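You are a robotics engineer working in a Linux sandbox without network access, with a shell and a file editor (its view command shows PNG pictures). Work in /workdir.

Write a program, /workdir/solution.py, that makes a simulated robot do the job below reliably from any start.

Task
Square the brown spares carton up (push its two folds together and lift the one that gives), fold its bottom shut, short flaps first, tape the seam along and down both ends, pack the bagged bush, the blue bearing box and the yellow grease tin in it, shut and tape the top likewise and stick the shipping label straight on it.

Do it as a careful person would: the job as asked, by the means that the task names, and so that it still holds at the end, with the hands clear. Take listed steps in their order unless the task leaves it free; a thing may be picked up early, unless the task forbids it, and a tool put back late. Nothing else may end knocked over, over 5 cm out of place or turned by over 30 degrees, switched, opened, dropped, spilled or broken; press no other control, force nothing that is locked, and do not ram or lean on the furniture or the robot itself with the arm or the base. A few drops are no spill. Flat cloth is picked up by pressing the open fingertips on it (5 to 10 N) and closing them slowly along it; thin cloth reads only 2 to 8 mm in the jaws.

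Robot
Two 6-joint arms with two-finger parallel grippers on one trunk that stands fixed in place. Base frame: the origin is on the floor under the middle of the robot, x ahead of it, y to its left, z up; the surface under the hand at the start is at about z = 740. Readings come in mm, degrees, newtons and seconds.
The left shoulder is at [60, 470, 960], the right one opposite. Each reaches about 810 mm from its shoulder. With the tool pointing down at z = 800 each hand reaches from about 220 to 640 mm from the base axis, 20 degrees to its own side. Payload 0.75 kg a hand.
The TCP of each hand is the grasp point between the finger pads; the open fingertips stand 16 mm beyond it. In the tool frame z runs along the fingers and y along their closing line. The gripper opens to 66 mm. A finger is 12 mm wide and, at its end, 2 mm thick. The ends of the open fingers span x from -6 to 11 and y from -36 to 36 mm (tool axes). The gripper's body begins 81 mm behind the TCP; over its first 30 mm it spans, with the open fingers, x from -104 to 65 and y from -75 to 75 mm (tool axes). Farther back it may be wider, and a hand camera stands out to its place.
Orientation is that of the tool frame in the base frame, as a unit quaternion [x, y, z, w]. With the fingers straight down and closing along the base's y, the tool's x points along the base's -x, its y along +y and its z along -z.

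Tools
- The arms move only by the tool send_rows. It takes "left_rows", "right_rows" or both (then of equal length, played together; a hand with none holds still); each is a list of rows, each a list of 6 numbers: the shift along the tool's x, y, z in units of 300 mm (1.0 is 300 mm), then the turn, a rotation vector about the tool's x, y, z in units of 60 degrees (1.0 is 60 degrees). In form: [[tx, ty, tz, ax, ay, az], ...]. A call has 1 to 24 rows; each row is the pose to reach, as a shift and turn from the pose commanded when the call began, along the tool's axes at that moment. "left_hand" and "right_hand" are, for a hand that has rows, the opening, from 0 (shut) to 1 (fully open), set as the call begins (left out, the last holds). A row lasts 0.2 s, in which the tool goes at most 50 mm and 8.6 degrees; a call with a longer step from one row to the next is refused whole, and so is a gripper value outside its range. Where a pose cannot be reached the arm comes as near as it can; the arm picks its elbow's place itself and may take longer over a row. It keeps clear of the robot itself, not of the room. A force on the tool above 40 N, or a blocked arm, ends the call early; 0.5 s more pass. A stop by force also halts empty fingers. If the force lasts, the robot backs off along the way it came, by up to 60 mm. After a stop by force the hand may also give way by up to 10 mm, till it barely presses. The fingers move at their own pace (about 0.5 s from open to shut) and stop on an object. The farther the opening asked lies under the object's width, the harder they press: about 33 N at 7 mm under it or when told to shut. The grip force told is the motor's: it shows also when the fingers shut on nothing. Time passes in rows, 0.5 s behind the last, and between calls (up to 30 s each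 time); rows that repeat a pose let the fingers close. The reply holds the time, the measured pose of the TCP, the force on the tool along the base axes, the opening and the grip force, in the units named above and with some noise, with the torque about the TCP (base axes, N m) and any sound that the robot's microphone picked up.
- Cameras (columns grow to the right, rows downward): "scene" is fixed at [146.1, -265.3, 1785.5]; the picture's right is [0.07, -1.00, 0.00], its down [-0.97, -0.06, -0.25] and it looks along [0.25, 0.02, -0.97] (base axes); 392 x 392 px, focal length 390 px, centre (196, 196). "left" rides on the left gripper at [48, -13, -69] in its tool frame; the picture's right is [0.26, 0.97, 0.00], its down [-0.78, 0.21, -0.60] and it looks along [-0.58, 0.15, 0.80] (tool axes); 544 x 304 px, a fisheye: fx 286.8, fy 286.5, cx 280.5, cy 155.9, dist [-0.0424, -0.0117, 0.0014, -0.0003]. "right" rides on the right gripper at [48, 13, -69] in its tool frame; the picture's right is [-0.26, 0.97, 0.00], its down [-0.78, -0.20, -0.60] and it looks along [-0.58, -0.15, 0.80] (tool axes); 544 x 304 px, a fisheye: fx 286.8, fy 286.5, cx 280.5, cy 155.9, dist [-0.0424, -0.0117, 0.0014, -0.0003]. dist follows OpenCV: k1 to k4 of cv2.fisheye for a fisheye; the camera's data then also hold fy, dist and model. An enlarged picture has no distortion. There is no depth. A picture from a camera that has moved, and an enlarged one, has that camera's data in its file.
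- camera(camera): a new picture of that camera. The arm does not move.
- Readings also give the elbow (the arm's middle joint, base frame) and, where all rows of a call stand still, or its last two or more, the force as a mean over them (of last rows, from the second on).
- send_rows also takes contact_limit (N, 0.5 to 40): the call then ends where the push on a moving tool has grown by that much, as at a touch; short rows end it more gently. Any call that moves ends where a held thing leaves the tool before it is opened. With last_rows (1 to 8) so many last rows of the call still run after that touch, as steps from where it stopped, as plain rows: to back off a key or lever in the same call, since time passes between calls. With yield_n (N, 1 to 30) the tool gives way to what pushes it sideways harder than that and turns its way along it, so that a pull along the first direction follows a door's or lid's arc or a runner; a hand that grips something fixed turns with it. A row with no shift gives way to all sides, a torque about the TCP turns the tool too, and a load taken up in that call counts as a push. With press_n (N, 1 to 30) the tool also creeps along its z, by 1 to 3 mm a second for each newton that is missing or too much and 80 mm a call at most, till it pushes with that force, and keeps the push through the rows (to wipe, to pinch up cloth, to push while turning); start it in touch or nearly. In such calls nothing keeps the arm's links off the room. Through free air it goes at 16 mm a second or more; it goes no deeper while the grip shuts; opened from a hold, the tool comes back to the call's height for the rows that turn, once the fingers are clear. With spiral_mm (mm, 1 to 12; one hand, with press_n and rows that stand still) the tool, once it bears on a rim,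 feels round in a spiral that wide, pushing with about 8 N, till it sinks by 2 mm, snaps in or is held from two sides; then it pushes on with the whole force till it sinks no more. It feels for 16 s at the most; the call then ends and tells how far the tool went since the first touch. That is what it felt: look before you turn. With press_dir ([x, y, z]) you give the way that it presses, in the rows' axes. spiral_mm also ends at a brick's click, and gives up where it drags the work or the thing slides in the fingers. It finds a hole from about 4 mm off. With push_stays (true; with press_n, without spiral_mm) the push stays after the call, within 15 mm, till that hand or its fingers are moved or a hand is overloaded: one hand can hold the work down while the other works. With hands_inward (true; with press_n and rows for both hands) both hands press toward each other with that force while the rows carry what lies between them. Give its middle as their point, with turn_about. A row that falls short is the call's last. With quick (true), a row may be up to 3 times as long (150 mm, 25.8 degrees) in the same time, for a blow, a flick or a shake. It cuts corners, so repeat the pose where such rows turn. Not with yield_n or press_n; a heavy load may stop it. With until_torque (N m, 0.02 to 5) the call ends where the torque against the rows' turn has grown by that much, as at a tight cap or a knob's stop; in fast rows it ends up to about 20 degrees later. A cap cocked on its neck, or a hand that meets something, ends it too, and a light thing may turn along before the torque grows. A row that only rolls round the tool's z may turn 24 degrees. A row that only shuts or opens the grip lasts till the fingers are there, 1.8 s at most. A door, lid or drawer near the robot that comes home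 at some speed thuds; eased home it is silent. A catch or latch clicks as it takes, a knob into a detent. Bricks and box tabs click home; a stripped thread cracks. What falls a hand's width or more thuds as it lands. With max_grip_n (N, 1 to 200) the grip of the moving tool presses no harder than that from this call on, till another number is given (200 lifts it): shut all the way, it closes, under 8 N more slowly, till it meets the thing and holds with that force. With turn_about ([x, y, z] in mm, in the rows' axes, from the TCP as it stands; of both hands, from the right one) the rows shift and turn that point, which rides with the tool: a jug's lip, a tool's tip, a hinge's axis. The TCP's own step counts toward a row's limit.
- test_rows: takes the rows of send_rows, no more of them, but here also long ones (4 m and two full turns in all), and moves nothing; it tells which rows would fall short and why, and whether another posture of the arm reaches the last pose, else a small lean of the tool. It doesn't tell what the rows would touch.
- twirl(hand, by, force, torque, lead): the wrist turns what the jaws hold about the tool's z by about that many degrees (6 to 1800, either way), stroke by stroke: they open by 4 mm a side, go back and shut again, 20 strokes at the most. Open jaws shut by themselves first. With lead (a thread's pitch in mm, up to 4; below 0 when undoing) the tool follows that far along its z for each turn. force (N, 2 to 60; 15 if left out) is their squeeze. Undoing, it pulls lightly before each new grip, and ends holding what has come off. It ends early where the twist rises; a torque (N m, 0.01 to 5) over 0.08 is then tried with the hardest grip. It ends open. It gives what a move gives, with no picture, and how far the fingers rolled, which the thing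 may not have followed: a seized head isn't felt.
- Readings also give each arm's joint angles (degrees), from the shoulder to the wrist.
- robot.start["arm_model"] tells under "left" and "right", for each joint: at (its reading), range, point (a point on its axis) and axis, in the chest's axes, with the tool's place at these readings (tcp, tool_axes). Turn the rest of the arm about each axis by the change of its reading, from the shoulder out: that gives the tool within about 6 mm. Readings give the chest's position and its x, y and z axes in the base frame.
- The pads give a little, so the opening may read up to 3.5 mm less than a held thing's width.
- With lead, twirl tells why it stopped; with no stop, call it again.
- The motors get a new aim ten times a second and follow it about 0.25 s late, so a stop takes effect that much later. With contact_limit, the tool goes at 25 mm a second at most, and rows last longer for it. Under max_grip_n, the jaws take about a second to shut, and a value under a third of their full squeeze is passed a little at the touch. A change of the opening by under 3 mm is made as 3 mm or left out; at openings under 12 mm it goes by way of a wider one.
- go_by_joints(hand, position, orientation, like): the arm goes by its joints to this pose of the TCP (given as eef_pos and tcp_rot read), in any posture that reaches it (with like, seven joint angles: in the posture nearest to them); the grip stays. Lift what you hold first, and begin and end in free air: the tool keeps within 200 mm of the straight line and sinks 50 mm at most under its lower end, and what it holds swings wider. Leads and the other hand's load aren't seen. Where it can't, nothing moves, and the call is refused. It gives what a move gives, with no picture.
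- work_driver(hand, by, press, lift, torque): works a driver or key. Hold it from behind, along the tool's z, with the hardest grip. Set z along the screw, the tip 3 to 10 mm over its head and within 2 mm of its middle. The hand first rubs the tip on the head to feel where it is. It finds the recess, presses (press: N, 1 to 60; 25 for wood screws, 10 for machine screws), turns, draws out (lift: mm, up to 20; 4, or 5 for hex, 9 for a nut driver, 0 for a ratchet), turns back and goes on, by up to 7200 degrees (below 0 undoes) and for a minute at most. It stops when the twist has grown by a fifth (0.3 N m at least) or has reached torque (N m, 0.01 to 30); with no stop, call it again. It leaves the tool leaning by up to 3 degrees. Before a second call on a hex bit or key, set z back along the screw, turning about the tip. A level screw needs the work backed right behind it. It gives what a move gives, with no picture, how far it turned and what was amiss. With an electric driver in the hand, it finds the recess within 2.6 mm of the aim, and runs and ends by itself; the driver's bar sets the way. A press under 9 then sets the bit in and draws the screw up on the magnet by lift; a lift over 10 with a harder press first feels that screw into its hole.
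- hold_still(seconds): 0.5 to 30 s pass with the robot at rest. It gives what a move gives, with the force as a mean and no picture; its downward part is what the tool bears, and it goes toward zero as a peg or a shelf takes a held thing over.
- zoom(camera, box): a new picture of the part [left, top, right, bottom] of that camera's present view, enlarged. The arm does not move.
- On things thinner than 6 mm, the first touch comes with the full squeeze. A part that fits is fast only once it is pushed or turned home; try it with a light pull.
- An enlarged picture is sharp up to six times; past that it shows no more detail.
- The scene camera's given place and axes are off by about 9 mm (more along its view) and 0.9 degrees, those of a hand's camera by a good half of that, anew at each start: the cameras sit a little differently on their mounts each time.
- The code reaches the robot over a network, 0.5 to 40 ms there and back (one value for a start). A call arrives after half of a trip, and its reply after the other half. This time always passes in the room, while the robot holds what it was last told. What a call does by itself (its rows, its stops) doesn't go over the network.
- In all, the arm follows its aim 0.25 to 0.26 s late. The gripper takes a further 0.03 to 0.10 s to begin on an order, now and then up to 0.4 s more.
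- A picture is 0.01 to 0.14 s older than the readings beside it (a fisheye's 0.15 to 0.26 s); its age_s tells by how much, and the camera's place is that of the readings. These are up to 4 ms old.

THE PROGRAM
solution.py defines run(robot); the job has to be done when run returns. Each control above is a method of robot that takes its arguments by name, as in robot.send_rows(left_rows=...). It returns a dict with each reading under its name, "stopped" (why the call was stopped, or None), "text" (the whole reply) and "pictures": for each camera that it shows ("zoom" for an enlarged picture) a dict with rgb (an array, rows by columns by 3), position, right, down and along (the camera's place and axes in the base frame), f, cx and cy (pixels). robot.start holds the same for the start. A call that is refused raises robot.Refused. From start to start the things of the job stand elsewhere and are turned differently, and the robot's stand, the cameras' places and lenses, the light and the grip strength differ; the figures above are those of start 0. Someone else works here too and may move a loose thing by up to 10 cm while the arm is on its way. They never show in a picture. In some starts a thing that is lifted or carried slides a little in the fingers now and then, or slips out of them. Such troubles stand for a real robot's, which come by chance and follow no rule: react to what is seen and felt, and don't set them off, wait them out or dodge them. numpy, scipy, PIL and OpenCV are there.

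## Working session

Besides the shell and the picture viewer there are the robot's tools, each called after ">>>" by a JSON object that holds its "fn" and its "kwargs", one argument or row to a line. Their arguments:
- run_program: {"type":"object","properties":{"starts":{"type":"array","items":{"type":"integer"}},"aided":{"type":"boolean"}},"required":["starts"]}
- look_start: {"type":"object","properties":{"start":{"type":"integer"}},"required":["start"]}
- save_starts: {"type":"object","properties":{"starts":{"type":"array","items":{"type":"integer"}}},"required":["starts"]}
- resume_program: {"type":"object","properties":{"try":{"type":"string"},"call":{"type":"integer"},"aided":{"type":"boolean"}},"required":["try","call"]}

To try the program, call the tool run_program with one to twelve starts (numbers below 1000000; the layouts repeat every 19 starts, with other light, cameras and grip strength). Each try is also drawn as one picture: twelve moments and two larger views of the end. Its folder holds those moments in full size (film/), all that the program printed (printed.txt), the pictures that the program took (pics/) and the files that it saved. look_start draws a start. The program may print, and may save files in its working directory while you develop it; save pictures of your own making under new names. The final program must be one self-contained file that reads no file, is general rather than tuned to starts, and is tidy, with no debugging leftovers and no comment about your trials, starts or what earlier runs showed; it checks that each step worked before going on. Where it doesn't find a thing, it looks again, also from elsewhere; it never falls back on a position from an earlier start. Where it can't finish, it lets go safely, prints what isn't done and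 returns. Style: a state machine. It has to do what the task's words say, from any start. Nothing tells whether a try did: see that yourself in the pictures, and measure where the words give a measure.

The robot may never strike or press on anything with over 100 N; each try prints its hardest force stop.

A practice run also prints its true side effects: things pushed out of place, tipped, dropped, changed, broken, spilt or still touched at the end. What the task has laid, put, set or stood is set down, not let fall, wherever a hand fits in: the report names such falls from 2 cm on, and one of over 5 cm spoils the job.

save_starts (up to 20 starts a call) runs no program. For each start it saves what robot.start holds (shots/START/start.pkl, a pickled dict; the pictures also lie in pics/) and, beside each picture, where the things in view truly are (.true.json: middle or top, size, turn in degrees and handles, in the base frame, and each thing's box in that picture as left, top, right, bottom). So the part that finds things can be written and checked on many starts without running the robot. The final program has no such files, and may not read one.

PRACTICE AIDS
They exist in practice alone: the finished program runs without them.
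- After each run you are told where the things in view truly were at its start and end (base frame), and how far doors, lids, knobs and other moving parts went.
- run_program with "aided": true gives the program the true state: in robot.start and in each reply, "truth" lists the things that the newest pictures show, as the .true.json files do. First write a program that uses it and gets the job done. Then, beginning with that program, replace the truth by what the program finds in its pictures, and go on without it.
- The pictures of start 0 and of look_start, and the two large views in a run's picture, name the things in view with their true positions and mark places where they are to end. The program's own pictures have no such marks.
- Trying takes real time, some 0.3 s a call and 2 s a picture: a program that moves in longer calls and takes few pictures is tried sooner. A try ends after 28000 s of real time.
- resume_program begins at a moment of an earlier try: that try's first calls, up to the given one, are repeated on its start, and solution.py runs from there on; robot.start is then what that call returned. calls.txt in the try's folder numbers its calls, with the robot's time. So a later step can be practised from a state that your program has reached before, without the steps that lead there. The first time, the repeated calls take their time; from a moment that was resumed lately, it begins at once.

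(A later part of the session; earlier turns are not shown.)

```bash
cd /workdir; cat dev/p7_act.py
```

```text
# ---------------------------------------------------------------- squaring the carton
# The flat carton's frame lies on the table under its front wall's middle. Its folds are at y = 120 and y = -290.

SIDE = {'left': 1, 'right': -1}
LEFT_FOLD, RIGHT_FOLD = LENGTH / 2, -LENGTH / 2 - WIDTH
FOLD_FINGER = V(-5.4, 0, 5)  # where the right hand's fingers meet their fold
OVERBEND = 135.0  # the corner angle from which the carton springs back to square


def tips_at(point, along, closing):
    """The pose whose fingertips have their middle at the point."""
    return facing(point, along, closing) @ shift(-3, 0, -16)


def flat_frame(place):
    return level(*place[:2], TABLE, place[2])


def tube_block(place, angle):
    low, high = -LENGTH / 2 - WIDTH * max(cos(angle), 0), LENGTH / 2 - WIDTH * min(cos(angle), 0)
    height = WIDTH * sin(angle) + 2 * CARD
    return block(flat_frame(place) @ shift(0, (low + high) / 2, height / 2), 2 * OPEN_END, high - low + 2 * CARD, height)


def stop_at(flat, y, z, lean=24):
    """The left fingertips as a stop for the left fold."""
    return flat @ shift(0, y, z) @ turn(x=-lean) @ turn(z=-90) @ DOWN @ shift(2, 0, -16)


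def pusher_at(flat, y, z, lean=0):
    """The right fingers against the right fold."""
    return flat @ shift(0, y, z) @ turn(x=lean) @ turn(z=90) @ DOWN @ shift(*-FOLD_FINGER)


def pusher_on_arc(flat, angle):
    """The right fingers against the right fold of the carton that is open by this angle."""
    return pusher_at(flat, -LENGTH / 2 - WIDTH * cos(angle), WIDTH * sin(angle) + 2 * CARD,
                     np.interp(angle, [40, 80, 110, OVERBEND], [0, -25, -25, -30]))


def squaring_ways(flat, slide):
    """Each hand's way in outline, where the half open carton is slid this far to the right."""
    pushed, slid = flat @ shift(y=8), flat @ shift(y=8 - slide)
    return {'left': [stop_at(flat, LEFT_FOLD + 25, 140), stop_at(flat, LEFT_FOLD + 5, 12), stop_at(pushed, LEFT_FOLD, 8),
                     stop_at(slid, LEFT_FOLD, 8, 24 + slide / 15), stop_at(slid, LEFT_FOLD + 55, 110, 24 + slide / 15)],
            'right': [pusher_at(flat, RIGHT_FOLD - 25, 180), pusher_at(flat, RIGHT_FOLD - 12, 14), pusher_on_arc(pushed, 45),
                      *(pusher_on_arc(slid, angle) for angle in (45, 80, 110, OVERBEND))]}


def squaring_sweep(place, slide):
    """Balls that fill the room which carton and hands take in the squaring."""
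    flat, slid = flat_frame(place), flat_frame(place) @ shift(y=8 - slide)
    frames = [(flat, FLAT), (flat @ shift(y=8), 45), (slid, 45), (slid, 90), (slid, OVERBEND)]
    ways = squaring_ways(flat, slide)
    return np.vstack([carried(frame @ TUBES[angle][0], TUBES[angle][1]) for frame, angle in frames]
                     + [hand_hull(T, 36) for T in ways['left'][1:4] + ways['right'][1:2]])


TUBES = {angle: (shift(z=-TABLE) @ lying(0, 0, 0, angle), skin(panels(angle).reshape(4, 2, 3, 4, 3)[:, 1].reshape(-1, 4, 3), 45))
         for angle in (FLAT, 45, 90, OVERBEND)}


def drag_sweep(place, goal):
    pose, points = TUBES[FLAT]
    return np.vstack([carried(flat_frame(place + (goal - place) * t) @ pose, points) for t in (0.2, 0.4, 0.6, 0.8)])


def plan_squaring(rig, place, table, blocks):
    """Where the flat carton has to be dragged for the squaring, and how far it is then slid when half open."""
    blocks, pose, points = [TRUNK, *blocks], *TUBES[FLAT]
    at_first = min(gap(carried(flat_frame(place) @ pose, points), blocks), 15)
    options = []
    for goal in [place] + [V(*goal) for goal in itertools.product(range(300, 441, 20), range(-260, -39, 20), {-12, 0, 12, place[2]})]:
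        flat = flat_frame(goal)
        if (norm((apply(flat, Y * LEFT_FOLD) - SHOULDER['left'])[:2]) < 650 and inside(table, carried(flat @ pose, points)).min() > -25
                and gap(drag_sweep(place, goal), blocks) > at_first - 5):
            effort = 40 * (goal is not place) + norm(goal[:2] - place[:2]) / 2 + 2 * abs(goal[2] - place[2])
            options += [(effort + slide / 4, goal, slide) for slide in (0, 45, 90, 135)]
    best = np.inf, None
    for effort, goal, slide in sorted(options, key=lambda option: option[0]):
        room = gap(squaring_sweep(goal, slide), blocks) if effort < best[0] - 50 else 0
        if room > 6 and effort + 3 * max(0, 25 - room) < best[0] - 50:
            cost = effort + 3 * max(0, 25 - room) + sum(rate(rig.arm[hand], way, blocks, 36)[0]
                                                        for hand, way in squaring_ways(flat_frame(goal), slide).items()) / 2
            if cost < best[0]:
                best = cost, (goal, slide)
                note = round(room), round(cost)  # DEV
    expect(best[1], 'there is no room to square the carton')
    say('PLAN', place, '->', *best[1], 'room, cost', note)  # DEV
    return best[1]


def drag_flat(rig, place, goal, blocks):
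    """Press the right fingertips on the flat carton and draw it towards the goal."""
    start, end = (flat_frame(p) @ shift(0, -WIDTH / 2, 12) for p in (place, place + (goal - place) * V(1.1, 1.1, 1.25)))

    def make(lean, roll):
        return [frame @ tips_at(Z * z, V(sin(lean), 0, -cos(lean)), V(sin(roll), cos(roll), 0))
                for frame, z in ((start, 80), (start, 15), (start, 0), (end, 0), (end, 20), (end, 80))]

    option, q = choose(rig.arm['right'], make, itertools.product((0, 20), (0, 180)), blocks)
    way = make(*option)
    travel(rig, 'right', q, blocks)
    rig.move({'right': way[1]}, grip={'right': 66})
    rig.move({'right': way[2]}, step=6)
    rig.stay(['right'], push={'right': -8 * Z})
    rig.move({'right': [way[3]] * 3}, step=8, swing=2)
    show(rig, 'dragged', ['right'])  # DEV
    rig.move({'right': way[4]}, step=8, push={'right': NO_PUSH})
    rig.move({'right': way[5]})


def pop_open(rig, flat):
    """Push the flat carton's folds together and lift the right one; returns its frame as the fingers felt it."""
    def corner(hand):
        return apply(inv(flat) @ rig.pose(hand), V(-2, 0, 16) if hand == 'left' else FOLD_FINGER)

    def together(force, down):
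        return {hand: flat[:3, :3] @ V(0, -SIDE[hand] * force, -down[i]) for i, hand in enumerate(HANDS)}

    rig.move({'left': stop_at(flat, LEFT_FOLD + 5, 14), 'right': pusher_at(flat, RIGHT_FOLD - 12, 24)}, step=25, grip=dict.fromkeys(HANDS, 36))
    rig.settle(HANDS)
    rig.move({'left': stop_at(flat, LEFT_FOLD + 5, 2), 'right': pusher_at(flat, RIGHT_FOLD - 12, 14)}, step=4)
    floor = min(corner('left')[2] - 1, 5)
    rig.move({'left': stop_at(flat, LEFT_FOLD + 5, floor), 'right': pusher_at(flat, RIGHT_FOLD + 13, 14)}, step=4, push={'left': -6 * Z})
    left, right = (corner(hand)[1] for hand in HANDS)
    say('   folds', corner('left'), corner('right'))  # DEV
    rig.move({'left': [stop_at(flat, left, floor)] * 4, 'right': pusher_at(flat, right, 14)}, push=together(8, (6, 0)))
    rig.move({'right': pusher_at(flat, right, 28)}, step=6)
    rig.stay(HANDS, 6, push=together(20, (7, 1)))
    say('   20N', corner('left'), corner('right'))  # DEV
    rig.move({'right': pusher_at(flat, right + 3, 74)}, step=6)
    for force in (24, 27, 30):
        say('   up', corner('left'), corner('right'))  # DEV
        if corner('left')[1] - corner('right')[1] < left - right - 13:
            return flat @ shift(y=right - RIGHT_FOLD)
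        rig.stay(HANDS, 2, push=together(force, (6, force / 7)))
    raise Trouble('neither fold of the carton gives')


def square_carton(rig, place, angle, slide, blocks):
    """Open the carton that lies at this corner angle and bend it past square, so that it stays; returns its new place."""
    flat = flat_frame(place)
    for hand, way in squaring_ways(flat, slide).items():
        travel(rig, hand, choose(rig.arm[hand], lambda: way, [()], blocks, 36)[1], blocks + [tube_block(place, angle)])

    def toward(force, down=0):
        return flat[:3, :3] @ V(0, force, -down)

    def arc(first, last):
        return [pusher_on_arc(flat, a) for a in np.linspace(first, last, int(abs(last - first) / 7) + 2)[1:]]

    if angle < 15:
        flat, angle = pop_open(rig, flat), 25
        rig.move({'left': [rig.aim('left')] * 2, 'right': pusher_on_arc(flat, angle)}, push={'left': toward(-5, 6), 'right': toward(5, 1)})
    else:
        rig.move({'left': stop_at(flat, LEFT_FOLD + 8, 10), 'right': shift(*toward(-25)) @ pusher_on_arc(flat, angle)},
                 step=20, grip=dict.fromkeys(HANDS, 36))
    middle = max(angle, 45)
    rig.move({'left': stop_at(flat, LEFT_FOLD, 6), 'right': arc(angle, middle)}, step=15, push={'left': toward(-2), 'right': toward(2)})
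    flat, lean = flat @ shift(y=-slide), 24 + slide / 15
    rig.move({'left': stop_at(flat, LEFT_FOLD, 8, lean), 'right': pusher_on_arc(flat, middle)}, step=12)
    rig.move({'right': arc(middle, 80)}, step=15, push={'right': toward(3)})
    rig.stay(['right'], push={'right': toward(3, 7)})
    show(rig, '80')  # DEV
    rig.move({'left': stop_at(flat, LEFT_FOLD + 55, 110, lean)}, step=20, push={'left': NO_PUSH})
    travel(rig, 'left', parked(rig.arm['left']), blocks + [tube_block(V(*flat[:2, 3], place[2]), 80)])
    rig.move({'right': arc(80, 100)}, step=15)
    rig.move({'right': arc(100, OVERBEND)}, step=15, push={'right': toward(1, 3)})
    rig.stay(['right'], 6, push={'right': toward(14, 24)})
    show(rig, 'pressed', ['right'])  # DEV
    rig.stay(['right'], push={'right': toward(1, 3)})
    rig.move({'right': arc(OVERBEND, 45)}, step=12, push={'right': NO_PUSH})
    return V(*flat[:2, 3], place[2])


# ---------------------------------------------------------------- handling the squared carton

def carton_block(stance, height):
    return block(stance @ shift(z=height / 2), 2 * BACK, 2 * END, height)


def open_carton(stance, height):
    """The walls with their upright flaps, as obstacles."""
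    middle = stance @ shift(z=height / 2)
    return [block(middle @ shift(*side * V(x, y)), *size, height) for side in (1, -1)
            for x, y, size in (((WIDTH + CARD) / 2, 0, (CARD, LENGTH)), (0, (LENGTH + CARD) / 2, (WIDTH, CARD)))]


def work_room(stance):
    """Points that fill the room which the work at the standing carton takes on the table."""
    return grid(stance @ shift(z=20), 2 * BACK + 30, 2 * END + 110, 20).reshape(-1, 3)


def plan_stance(table, blocks):
    """Where both hands work best at the standing carton."""
    def cost(x, y, yaw):
        stance = level(x, y, TABLE, yaw)
        points = grid(stance @ shift(z=50), 2 * BACK, 2 * END, 11).reshape(-1, 3)
        return (np.hypot(x - 350, y + 185) + 3 * abs(yaw - 30) + 5 * max(0, 35 - gap(points, [TRUNK, *blocks]))
                + 5 * max(0, 15 - gap(work_room(stance), blocks)) + 5 * max(0, 15 - inside(table, points).min()))

    x, y, yaw = min(itertools.product(range(330, 431, 10), range(-265, -164, 10), (24, 30, 36)), key=lambda option: cost(*option))
    say('STANCE plan', x, y, yaw, round(cost(x, y, yaw)))  # DEV
    return level(x, y, TABLE, yaw)


def turn_carton(rig, start, end, extents, angle, spot, blocks):
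    """Squeeze the carton by its end walls, turn it about its length and set it down at the stance end.

    The right hand's two fingertips turn it; the left hand's shut fingers roll along as its bearing.
    The carton stands at the stance start and reaches this far back, down and up from its walls' middle;
    the hands take it at the spot, given as x and z from that middle."""
    back, down, up = extents
    points = skin(box_faces((-back, -END, -down), (back, END, up)))
    shares, swing = np.linspace(0, 1, max(int(abs(angle) / 15), 3) + 1), wrap(heading(end) - heading(start))
    frames = []
    for t in shares:
        T = level(*start[:2, 3] * (1 - t) + end[:2, 3] * t, 0, heading(start) + swing * t) @ turn(y=angle * t)
        T[2, 3] = TABLE - carried(T, points)[:, 2].min()
        frames.append(T)
    lifts = [next((lift for lift in range(20, 110, 10) if gap(carried(shift(z=lift) @ T, points), [TRUNK, *blocks]) > 12), 20) for T in frames]
    lifts = np.maximum(ndimage.maximum_filter1d(lifts, 3) - 10, np.maximum(lifts, 20 + 10 * sin(180 * shares)))
    say('   lifts', lifts)  # DEV
    frames, shares = frames[:1] + [shift(z=lift) @ T for lift, T in zip(lifts, frames)] + frames[-1:], np.r_[0, shares, 1]

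    def whole(hand, way):
        before, after = (shift(*frames[i][:3, 1] * SIDE[hand] * 25) @ way[i] for i in (0, -1))
        return [shift(z=70) @ before, before] + way + [after, shift(z=70) @ after]

    def bearing_way(lean, aside, roll):
        hand = turn(z=heading(start) + swing / 2 + aside) @ facing((0, 0, -2), V(0, -cos(lean), -sin(lean)), X)
        return whole('left', [shift(*apply(T, V(spot[0], END + 3 * sin(lean), spot[1]))) @ hand @ turn(z=roll - angle * t) @ shift(-3, 0, -16)
                              for T, t in zip(frames, shares)])

    def turning_way(roll, first, last, flip):
        leans = first + (last - first) * shares
        return whole('right', [T @ tips_at(V(spot[0], -END - 5 * abs(sin(lean)), spot[1]),
                                           Y * cos(lean) - V(sin(roll), 0, cos(roll)) * sin(lean), flip * V(cos(roll), 0, -sin(roll)))
                               for T, lean in zip(frames, leans)])

    if angle > 135:
        turnings = [(roll, first, -last, flip) for roll in (0, -15, 15) for first, last in ((15, 25), (25, 30)) for flip in (1, -1)]
    else:
        turnings = [(roll - angle / 2, lean, lean, flip) for roll in (15, 0, -15) for lean in (15, 23, 30) for flip in (1, -1)]
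    bearings = itertools.product((22, 30), (0, -15), range(0, 360, 45))
    openings, ways, joints = {'left': 0, 'right': 50}, {}, {}
    for hand, make, options in (('left', bearing_way, bearings), ('right', turning_way, turnings)):
        option, joints[hand] = choose(rig.arm[hand], make, options, blocks, openings[hand])
        ways[hand] = make(*option)
    rig.grip(openings, 2)
    for hand in HANDS:
        travel(rig, hand, joints[hand], blocks + [block(start @ shift(z=(down + up) / 2), 2 * back, 2 * END, down + up)])

    def squeeze(stance, force):
        return {hand: -SIDE[hand] * force * stance[:3, 1] for hand in HANDS}

    rig.move({hand: ways[hand][1] for hand in HANDS})
    rig.move({hand: ways[hand][2] for hand in HANDS}, step=8)
    rig.stay(HANDS, 4, push=squeeze(start, 14))
    show(rig, 'squeeze')  # DEV
    span = sum(SIDE[hand] * (rig.pose(hand) - rig.aim(hand))[:3, 3] @ start[:3, 1] for hand in HANDS)
    expect(abs(span) < 16, 'the hands do not feel the carton between them')
    rig.move({hand: ways[hand][3:-3] for hand in HANDS}, step=16, swing=4.5, push=squeeze(end, 14))
    show(rig, 'turned'); pic(rig, 't'); walls(rig); say('   want', apply(frames[-2], V([0, 121.85, 0], [0, -121.85, 0])).ravel())  # DEV
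    rig.move({hand: shift(z=-2) @ ways[hand][-3] for hand in HANDS}, step=6)
    rig.stay(HANDS, 2, push=squeeze(end, 0))
    rig.move({hand: ways[hand][-2:] for hand in HANDS}, step=20)


# ---------------------------------------------------------------- the flaps
# top is the height of the carton's upper face once its flaps are shut.

def short_flap(side, top, fold, radius):
    """A point on a short flap's outer face, and the way into that face."""
    normal = V(0, side * cos(fold), sin(fold))
    return V(0, side * (LENGTH / 2 - radius * sin(fold)), top - 2 * CARD + radius * cos(fold)) + CARD * normal, -normal


def long_flap(side, top, fold, radius):
    """A point on a long flap's outer face, and the way into that face."""
    normal = V(side * cos(fold), 0, sin(fold))
    return V(side * (WIDTH / 2 - radius * sin(fold)), 0, top - CARD + radius * cos(fold)) + CARD * normal, -normal


def upright_flaps(stance, top):
    return [block(stance @ shift(side * (WIDTH + CARD) / 2, 0, top - CARD + FLAP / 2), CARD, LENGTH - 6, FLAP) for side in (1, -1)]


def fold_short_flaps(rig, stance, top, blocks):
    """Lay both short flaps over at once, so that their pushes cancel."""
    ways = {}
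    rig.grip(dict.fromkeys(HANDS, 30), 2)
    for hand, side in SIDE.items():
        def make(lean, flip):
            points = [short_flap(side, top, fold, 70 - fold / 20)[0] + V(0, side * 5 * cos(fold), 5 * sin(lean) * sin(fold))
                      for fold in (-15, 10, 30, 50, 70, 90)]
            way = [stance @ tips_at(point, V(0, -side * sin(lean), -cos(lean)), flip * side * X) for point in points]
            return [shift(z=50) @ way[0]] + way + way[-2:1:-1] + [shift(*stance[:3, 1] * side * 30 + Z * 70) @ way[2]]

        option, q = choose(rig.arm[hand], make, [(30, 1), (40, 1), (50, 1), (15, -1), (25, -1), (35, -1)], blocks, 30)
        ways[hand] = make(*option)
        travel(rig, hand, q, blocks + [carton_block(stance, top + FLAP)])

    def push(fold, force):
        return {hand: force * stance[:3, :3] @ short_flap(side, top, fold, 0)[1] for hand, side in SIDE.items()}

    rig.move({hand: ways[hand][1] for hand in HANDS})
    rig.move({hand: ways[hand][2] for hand in HANDS}, step=12, push=push(10, 3))
    rig.move({hand: ways[hand][3:7] for hand in HANDS}, step=13, push=push(90, 4.5))
    show(rig, 'shorts')  # DEV
    rig.move({hand: ways[hand][7:] for hand in HANDS}, step=30, push=push(0, 0))


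def crease_short_flap(rig, stance, top, side, blocks):
    """Pinch a short flap against its wall with the right hand, so that it springs back only to level."""
    def pose(inner, opening, flip):
        return stance @ tips_at(V(0, inner[1] + side * (opening / 2 + 1), inner[2]), -Z, flip * Y)

    def make(flip):
        points = [short_flap(side, top, fold, 54)[0] for fold in (35, 50, 70, 90)]
        way = [pose(point, 66, flip) for point in [points[0] + 35 * Z] + points[1:]]
        way += [pose(V(0, side * (END + room - opening - 1), top - 2 * CARD - depth), opening, flip)
                for opening, room, depth in ((66, 4, 15), (48, 3, 26), (30, 1, 28), (11, 0, 28))]
        return way + [way[-2], shift(z=140) @ way[-2]]

    option, q = choose(rig.arm['right'], make, [(1,), (-1,)], blocks)
    way = make(*option)
    travel(rig, 'right', q, blocks + [carton_block(stance, top + 33)] + upright_flaps(stance, top))
    rig.grip({'right': 66}, 2)
    rig.move({'right': way[1:5]}, step=10, push={'right': -5 * Z})
    show(rig, 'down', ['right'])  # DEV
    for T, opening, force in zip(way[5:8], (48, 30, 0), (5, 2, 0)):
        with suppress(Trouble):  # a flap that gives in the jaws counts as a lost load
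            rig.move({'right': T}, step=6, grip={'right': opening}, push={'right': -force * Z})
    if rig.width('right') > 12:
        rig.grip({'right': 0})
    show(rig, 'pinch', ['right'])  # DEV
    pinched = rig.width('right')
    rig.move({'right': way[8:]}, step=20, grip={'right': 40})
    expect(4.5 < pinched < 13, 'the short flap was not pinched to its wall')


def fold_long_flaps(rig, stance, top, blocks):
    """Lay both long flaps over at once; the left hand ends holding both down."""
    def make(hand, lean):
        side = SIDE[hand]
        points = [long_flap(side, top, fold, radius)[0] + V(side * out, 30 - side * 20, 3 * sin(fold)) for fold, radius, out in
                  ((-12, 78, 8), (10, 70, 8), (30, 62, 4), (50, 62, 2), (70, 63, 1), (90, 64, 0))]
        points.insert(0, points[0] + V(0, side * 20, 55))
        if hand == 'left':
            points += points[5:2:-1] + [V(x, y, top + z) for x, y, z in ((50, 70, 95), (14, 85, 80), (14, 85, 30), (0, 85, 3))]
        return [stance @ tips_at(point, V(0, -side * sin(lean), -cos(lean)), side * X) for point in points]

    ways, joints = choose_both(rig, make, {'left': [(43,), (48,), (55,)], 'right': [(48,), (55,), (62,)]}, blocks)
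    rig.grip(dict.fromkeys(HANDS, 0), 2)
    for hand in HANDS:
        travel(rig, hand, joints[hand], blocks + [carton_block(stance, top + FLAP)])

    def push(fold, force):
        return {hand: force * stance[:3, :3] @ long_flap(side, top, fold, 0)[1] - 5 * cos(fold) * Z for hand, side in SIDE.items()}

    rig.move({hand: ways[hand][1] for hand in HANDS})
    rig.move({hand: ways[hand][2] for hand in HANDS}, step=12, push=push(10, 5))
    rig.move({hand: ways[hand][3:5] for hand in HANDS}, step=12, push=push(50, 7))
    rig.move({hand: ways[hand][5:7] for hand in HANDS}, step=12, push=push(90, 8))
    show(rig, 'longs')  # DEV
    rig.move({'left': ways['left'][7:12]}, step=25, push={'left': NO_PUSH})
    rig.move({'left': ways['left'][11:12] * 2 + ways['left'][12:]}, step=12, grip={'left': 66})
    rig.stay(['left'], push={'left': -12 * Z})
    rig.move({'right': shift(*stance[:3, :3] @ V(-50, -50, 80)) @ rig.aim('right')}, push={'right': NO_PUSH})
    show(rig, 'hold')  # DEV
    expect(rig.pose('left')[2, 3] - rig.aim('left')[2, 3] < 9, 'the long flaps do not lie flat')
```

```bash
cd /workdir; cat dev/p8_tool.py
```

```text
# ---------------------------------------------------------------- the tape gun

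ROLLER, ROLLER_RADIUS, GUN_WEIGHT = V(104, -60, 0), 12.0, 5.0
GUN = V([0, 0, 0, 56], [90, -48, 0, 30], [-110, -27, 0, 18], [-172, -27, 0, 18])  # the gun as balls
HANDLE = (19.5, 24.5)  # what the jaws read on its handle
WALL = END + ROLLER_RADIUS  # from the carton's middle to the roller on an end wall
TAIL = 60.0  # how far the tape runs down each end


def gun_blocks(gun):
    return [block(gun @ shift(x, y), *size) for x, y, size in
            ((0, 0, (100, 100, 58)), (80, -42, (76, 62, 54)), (-120, -27, (140, 24, 30)))]


def gun_grip(tilt):
    return shift(-72, -27, -11) @ turn(y=-tilt) @ DOWN @ turn(z=180)


def gun_at(y, z, lean):
    """The gun on its roller in a stance's frame, ready to roll to the left."""
    return shift(0, y, z) @ turn(x=-lean) @ facing((0, 0, 0), -X, -Y) @ shift(*-ROLLER)


def gun_push(gun, grip, force=NO_PUSH):
    """What the hand exerts to bear the gun and to press its roller with this force."""
    hand = (gun @ grip)[:3, 3]
    torque = np.cross(apply(gun, ROLLER) - hand, force) + np.cross(apply(gun, V(-12, -10, 0)) - hand, GUN_WEIGHT * Z)
    return np.r_[force + GUN_WEIGHT * Z, torque / 1000]


def stroke_way(stance, top, grip, lean):
    """The hand's way along the seam in outline, where the gun leans so on the first wall."""
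    points = [(-WALL - 55, 45, 0), (-WALL - 30, -TAIL, lean), (-WALL, -TAIL, lean), (-WALL, 5, lean), (-115, 15, 10), (10, 12, 18),
              (WALL, 12, 60), (WALL, -TAIL, 62), (WALL, -TAIL, 22), (WALL + 40, -55, 55), (WALL + 30, 50, 30)]
    return [stance @ gun_at(y, top + z, tilt) @ grip for y, z, tilt in points]


def gun_approach(gun, grip):
    return [shift(z=130) @ gun @ grip, shift(z=30) @ gun @ grip @ shift(z=-30), gun @ grip]


def gun_transit(gun, grip, end, x, y, z):
    """The hand's way from above the lying gun to the pose end. It rolls while it points down, so that the gun hangs in the jaws."""
    lifted = gun_approach(gun, grip)[0]
    upright = facing((0, 0, 0), -Z, lifted[:3, 1])
    swing = (bearing(end[:3, 1]) - bearing(upright[:3, 1])) % 360
    return [lifted] + [shift(x, y, z) @ turn(z=swing * t) @ upright for t in np.linspace(0, 1, 4)] + [end]


def plan_gun(arm, gun, stance, top, blocks):
    """The grip, the lean on the first wall and the transit that suit the stroke best, and the joints above the gun."""
    best = np.inf, None
    for tilt in (35, 27, 43):
        grip = gun_grip(tilt)
        picking, q = rate(arm, gun_approach(gun, grip), blocks, 45)
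        if q is None:
            continue
        arm.load = carried(inv(grip), GUN)
        stroking, lean = min((rate(arm, stroke_way(stance, top, grip, lean), blocks, 22)[0] + abs(lean + 35) / 2, lean) for lean in (-45, -35, -25))
        first = stroke_way(stance, top, grip, lean)[0]
        moving, via = min((rate(arm, gun_transit(gun, grip, first, *via), blocks + [carton_block(stance, top + 20)], 22, q)[0] + via[2] / 10 - 90, via)
                          for via in itertools.product((340, 400), (-520, -580), (960, 1030, 1100)))
        arm.load = NO_LOAD
        cost = picking / 2 + moving / 2 + stroking + 2 * abs(tilt - 35)
        say('   gun', tilt, lean, via, *[round(min(c, 999)) for c in (picking, moving, stroking)])  # DEV
        if cost < best[0]:
            best = cost, (grip, lean, via, q)
    return best[1]


def grasp_gun(rig, gun, grip):
    """From above the gun, close the right hand on its handle."""
    way = gun_approach(gun, grip)
    rig.move({'right': way[1]}, grip={'right': 45})
    rig.settle(['right'])
    rig.move({'right': way[2]}, step=10, push={'right': -2 * Z})
    show(rig, 'at', ['right'])  # DEV
    rig.grip({'right': 0}, 6)
    expect(HANDLE[0] < rig.width('right') < HANDLE[1], "the jaws missed the tape gun's handle")


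def release_gun(rig, gun, grip):
    """From above its place, lay the gun down and let go."""
    way = gun_approach(gun, grip)
    rig.move({'right': shift(z=35) @ way[2]}, step=25, swing=5, push={'right': gun_push(gun, grip)})
    rig.move({'right': way[2]}, step=6, push={'right': NO_PUSH})
    show(rig, 'down', ['right'])  # DEV
    rig.arm['right'].load = NO_LOAD
    rig.move({'right': way[2:] * 3 + way[1::-1]}, step=20, grip={'right': 45})


def corner_hold(stance, top, lift=0.0):
    """The left hand on the far flap's corner, out of the gun's way."""
    head = V(sin(40), cos(40), 0)
    return stance @ tips_at(V(58, 85, top + 3 + lift), -head * sin(58) - Z * cos(58), V(head[1], -head[0], 0))


class Stroke:
    """The gun's roller, led over a carton by its y, its height over the top and the gun's lean."""

    def __init__(self, rig, stance, top, grip):
        self.rig, self.stance, self.top, self.grip = rig, stance, top, grip
        self.width = rig.width('right')

    def go(self, points, force=(0, 0), step=4):
        guns = [self.stance @ gun_at(y, self.top + z, lean) for y, z, lean in points]
        push = gun_push(guns[-1], self.grip, self.stance[:3, :3] @ V(0, *force))
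        self.rig.move({'right': [gun @ self.grip for gun in guns]}, step=step, swing=5, push={'right': push})
        say('#', self.rig.robot.n, V(*points[-1]), V(*force), 'roller', self.roller(), 'w', self.rig.width('right'), 'felt %.1f' % self.felt(np.sign(points[-1][0])), 'L', apply(inv(self.stance), self.rig.pose('left')[:3, 3]).round())  # DEV

    def roller(self):
        return apply(inv(self.stance) @ self.rig.pose('right') @ inv(self.grip), ROLLER) - self.top * Z

    def felt(self, side):
        """The roller's push on an end wall, from the twist in the wrist."""
        tool = self.rig.pose('right')
        free, pressing = (gun_push(tool @ inv(self.grip), self.grip, -side * force * self.stance[:3, 1])[3:] @ tool[:3, 2]
                          for force in (0, 1))
        return (-V(*self.rig.reading['right_torque']) @ tool[:3, 2] - free) / (pressing - free)

    def on_wall(self, side, y, heights, lean):
        """Roll along an end wall, hard enough for the tape to stick but not to pry the jaws open; returns the wall's y."""
        push, wall = 5.0, None
        for z in heights:
            for _ in range(5):
                self.go([(y, z, lean)] * 2, (-side * push, 0))
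                felt = self.felt(side)
                if felt < 2:
                    y -= side * 5
                    continue
                wall = wall or self.roller()[1] + side * felt
                if felt > 4.9 or self.rig.width('right') > self.width + 0.5:
                    break
                push = min(push + min(1.2 * (5.4 - felt), 2.5), 12)
            expect(wall, "the roller does not meet the carton's end")
        return wall

    def run(self, lean):
        """Tape up the right end, along the seam and down the left end, and cut; the left hand holds the carton."""
        rig, stance, top = self.rig, self.stance, self.top
        rig.stay(['left'], push={'left': -16 * Z})
        self.go([(-WALL - 30, -TAIL, lean)], step=15)
        self.go([(-WALL - 6, -TAIL, lean)], step=6)
        off = np.clip(self.on_wall(-1, -WALL, (-TAIL, -40, -20, -4), lean) + WALL, -8, 8)
        self.go([(off - WALL, 5, lean), (off - WALL, 14, lean + 10), (off - 124, 19, 0), (off - 115, 19, 10)])
        self.go([(off - 115, 14, 10)] * 3, (0, -8))
        z = np.clip(self.roller()[2], 4, 20)
        self.go([(-60, z, 15), (10, z, 18)], (0, -8), 8)
        rig.move({'left': shift(*stance[:3, :3] @ V(0, 5, 25)) @ rig.aim('left')}, step=10, push={'left': NO_PUSH})
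        rig.move({'left': [corner_hold(stance, top, 30), corner_hold(stance, top, 8)]}, step=20, swing=3, grip={'left': 20})
        rig.move({'left': corner_hold(stance, top)}, step=5)
        rig.stay(['left'], push={'left': -16 * Z})
        self.go([(60, z, 30), (105, z, 50)], (0, -7), 8)
        self.go([(off + 121, z, 57)], (0, -6))
        self.go([(off + WALL + 6, 8, 62), (off + WALL + 6, -14, 62)])
        wall = self.on_wall(1, off + WALL, (-14, -30, -45, -TAIL), 62)
        self.go([(wall + 2, -TAIL, 37), (wall + 6, 5 - TAIL, 22)], (-3, 0))
        self.go([(wall + 24, 5 - TAIL, 45), (wall + 40, 5 - TAIL, 55)], step=5)
        self.go([(wall + 30, -20, 45), (wall + 30, 50, 30)], step=8)


# ---------------------------------------------------------------- the things to pack

BERTHS = {BOX: (30, 3), TIN: (-23, -32), BUSH: (-30, 26)}  # in the carton, clear of the short flaps' sweep
FLOOR = 2 * CARD


def item_block(name, pose):
    width, height = ITEMS[name]
    return block(pose @ shift(z=height / 2), width, width, height)


def item_grip(name, turned, lean):
    height = ITEMS[name][1]
    tips = height / 3
    return turn(z=turned) @ shift(z=(height + tips) / 2) @ turn(y=-lean) @ DOWN @ shift(-3, 0, (height - tips) / 2 - 16)


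def in_carton(pose):
    return pose[2, 3] > TABLE + 1


def item_way(hand, name, pose, grip, looking):
    """The hand's way down to a thing at this pose; it begins clear of the carton, or where the camera sees the thing."""
    T = pose @ grip
    if in_carton(pose):
        return [shift(z=2 * OPEN_END - 30) @ T, shift(z=30) @ T, T]
    return [aimed(hand, T, pose[:3, 3], 215) if looking else shift(z=90) @ T, shift(z=35) @ T, T]


def plan_carry(arm, name, source, target, blocks):
    """The least awkward grips on a thing at its old and its new place, each with the joints above it; None if there are none."""
    def rated(pose, lean, step, looking):
        grips = [item_grip(name, turned, lean) for turned in range(0, 360, step)]
        return min(((*rate(arm, item_way(arm.hand, name, pose, grip, looking), blocks, 66 if looking else ITEMS[name][0] + 8), grip)
                    for grip in grips), key=lambda entry: entry[0])

    best = np.inf, None
    for lean in (13, 18, 23, 28) if in_carton(target) else (0, 15, 30):
        pick = rated(source, lean, 90 if name == BOX else 30, True)
        put = pick[1] is not None and rated(target, lean, 90 if name == BOX and in_carton(target) else 15, False)
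        if put and pick[0] + put[0] < best[0]:
            best = pick[0] + put[0], (pick[:0:-1], put[:0:-1])
    say('CARRY', arm.hand, name, round(min(best[0], 999)), *[w[1].round() for w in best[1] or []])  # DEV
    return best[1]


def grasp_item(rig, hand, name, way):
    rig.move({hand: way[1]}, step=25)
    rig.settle([hand])
    rig.move({hand: way[2]}, step=10)
    show(rig, 'at', [hand])  # DEV
    expect(rig.pose(hand)[2, 3] - way[2][2, 3] < 8, f'the fingers came down on the {name}')
    rig.grip({hand: 0}, 5)
    expect(-8 < rig.width(hand) - ITEMS[name][0] < 5, f'the jaws missed the {name}')
    rig.arm[hand].load = V([0, 0, 10, 36])
    rig.move({hand: way[1::-1]}, step=20)


def release_item(rig, hand, name, way):
    rig.move({hand: way[1]}, step=20)
    rig.settle([hand], 3, 1)
    rig.move({hand: shift(z=-3) @ way[2]}, step=6)
    show(rig, 'down', [hand])  # DEV
    expect(rig.pose(hand)[2, 3] - way[2][2, 3] < 12, f'the {name} came down on something')
    rig.arm[hand].load = NO_LOAD
    rig.grip({hand: rig.width(hand) + 10})
    rig.move({hand: way[1::-1]}, step=20)


# ---------------------------------------------------------------- the label

PINCH = -45.0  # where the jaws take the label's free end


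def label_pinch(label, x, z, flip, aside, pitch=25):
    """The fingertips at x and z from the label's pinched spot, one over the other."""
    return label @ shift(PINCH) @ turn(z=aside) @ tips_at(V(x, 0, z), V(cos(pitch), 0, -sin(pitch)), flip * V(sin(pitch), 0, cos(pitch)))


def peeling_way(label, *hold):
    return [label_pinch(label, x, z, *hold) for x, z in ((-40, 70), (-40, 0), (0, 0), (-15, 25), (-65, 80), (-65, 170))]


def laying_way(label, *hold):
    return [label_pinch(label, x, z, *hold, pitch) for x, z, pitch in
            ((25, 110, 25), (25, 60, 25), (15, 35, 25), (8, 12, 27), (8, 17, 27), (-25, 17, 27), (-85, 80, 27))]


def dab_at(label, x, z, lean, flip):
    """The right fingertips over a line across the label."""
    return label @ tips_at(V(x, 0, z + 5 * sin(lean)), V(-sin(lean), 0, -cos(lean)), flip * Y)


def dab(rig, label, x, *hold):
    """Press the label down with the right fingertips, and keep them there."""
    if rig.arm['right'].push.any():
        rig.move({'right': shift(z=15) @ rig.aim('right')}, step=8, push={'right': NO_PUSH})
    rig.move({'right': dab_at(label, x, 16, *hold)}, step=20)
    rig.move({'right': dab_at(label, x, 0, *hold)}, step=6)
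    rig.stay(['right'], push={'right': -8 * Z})
```

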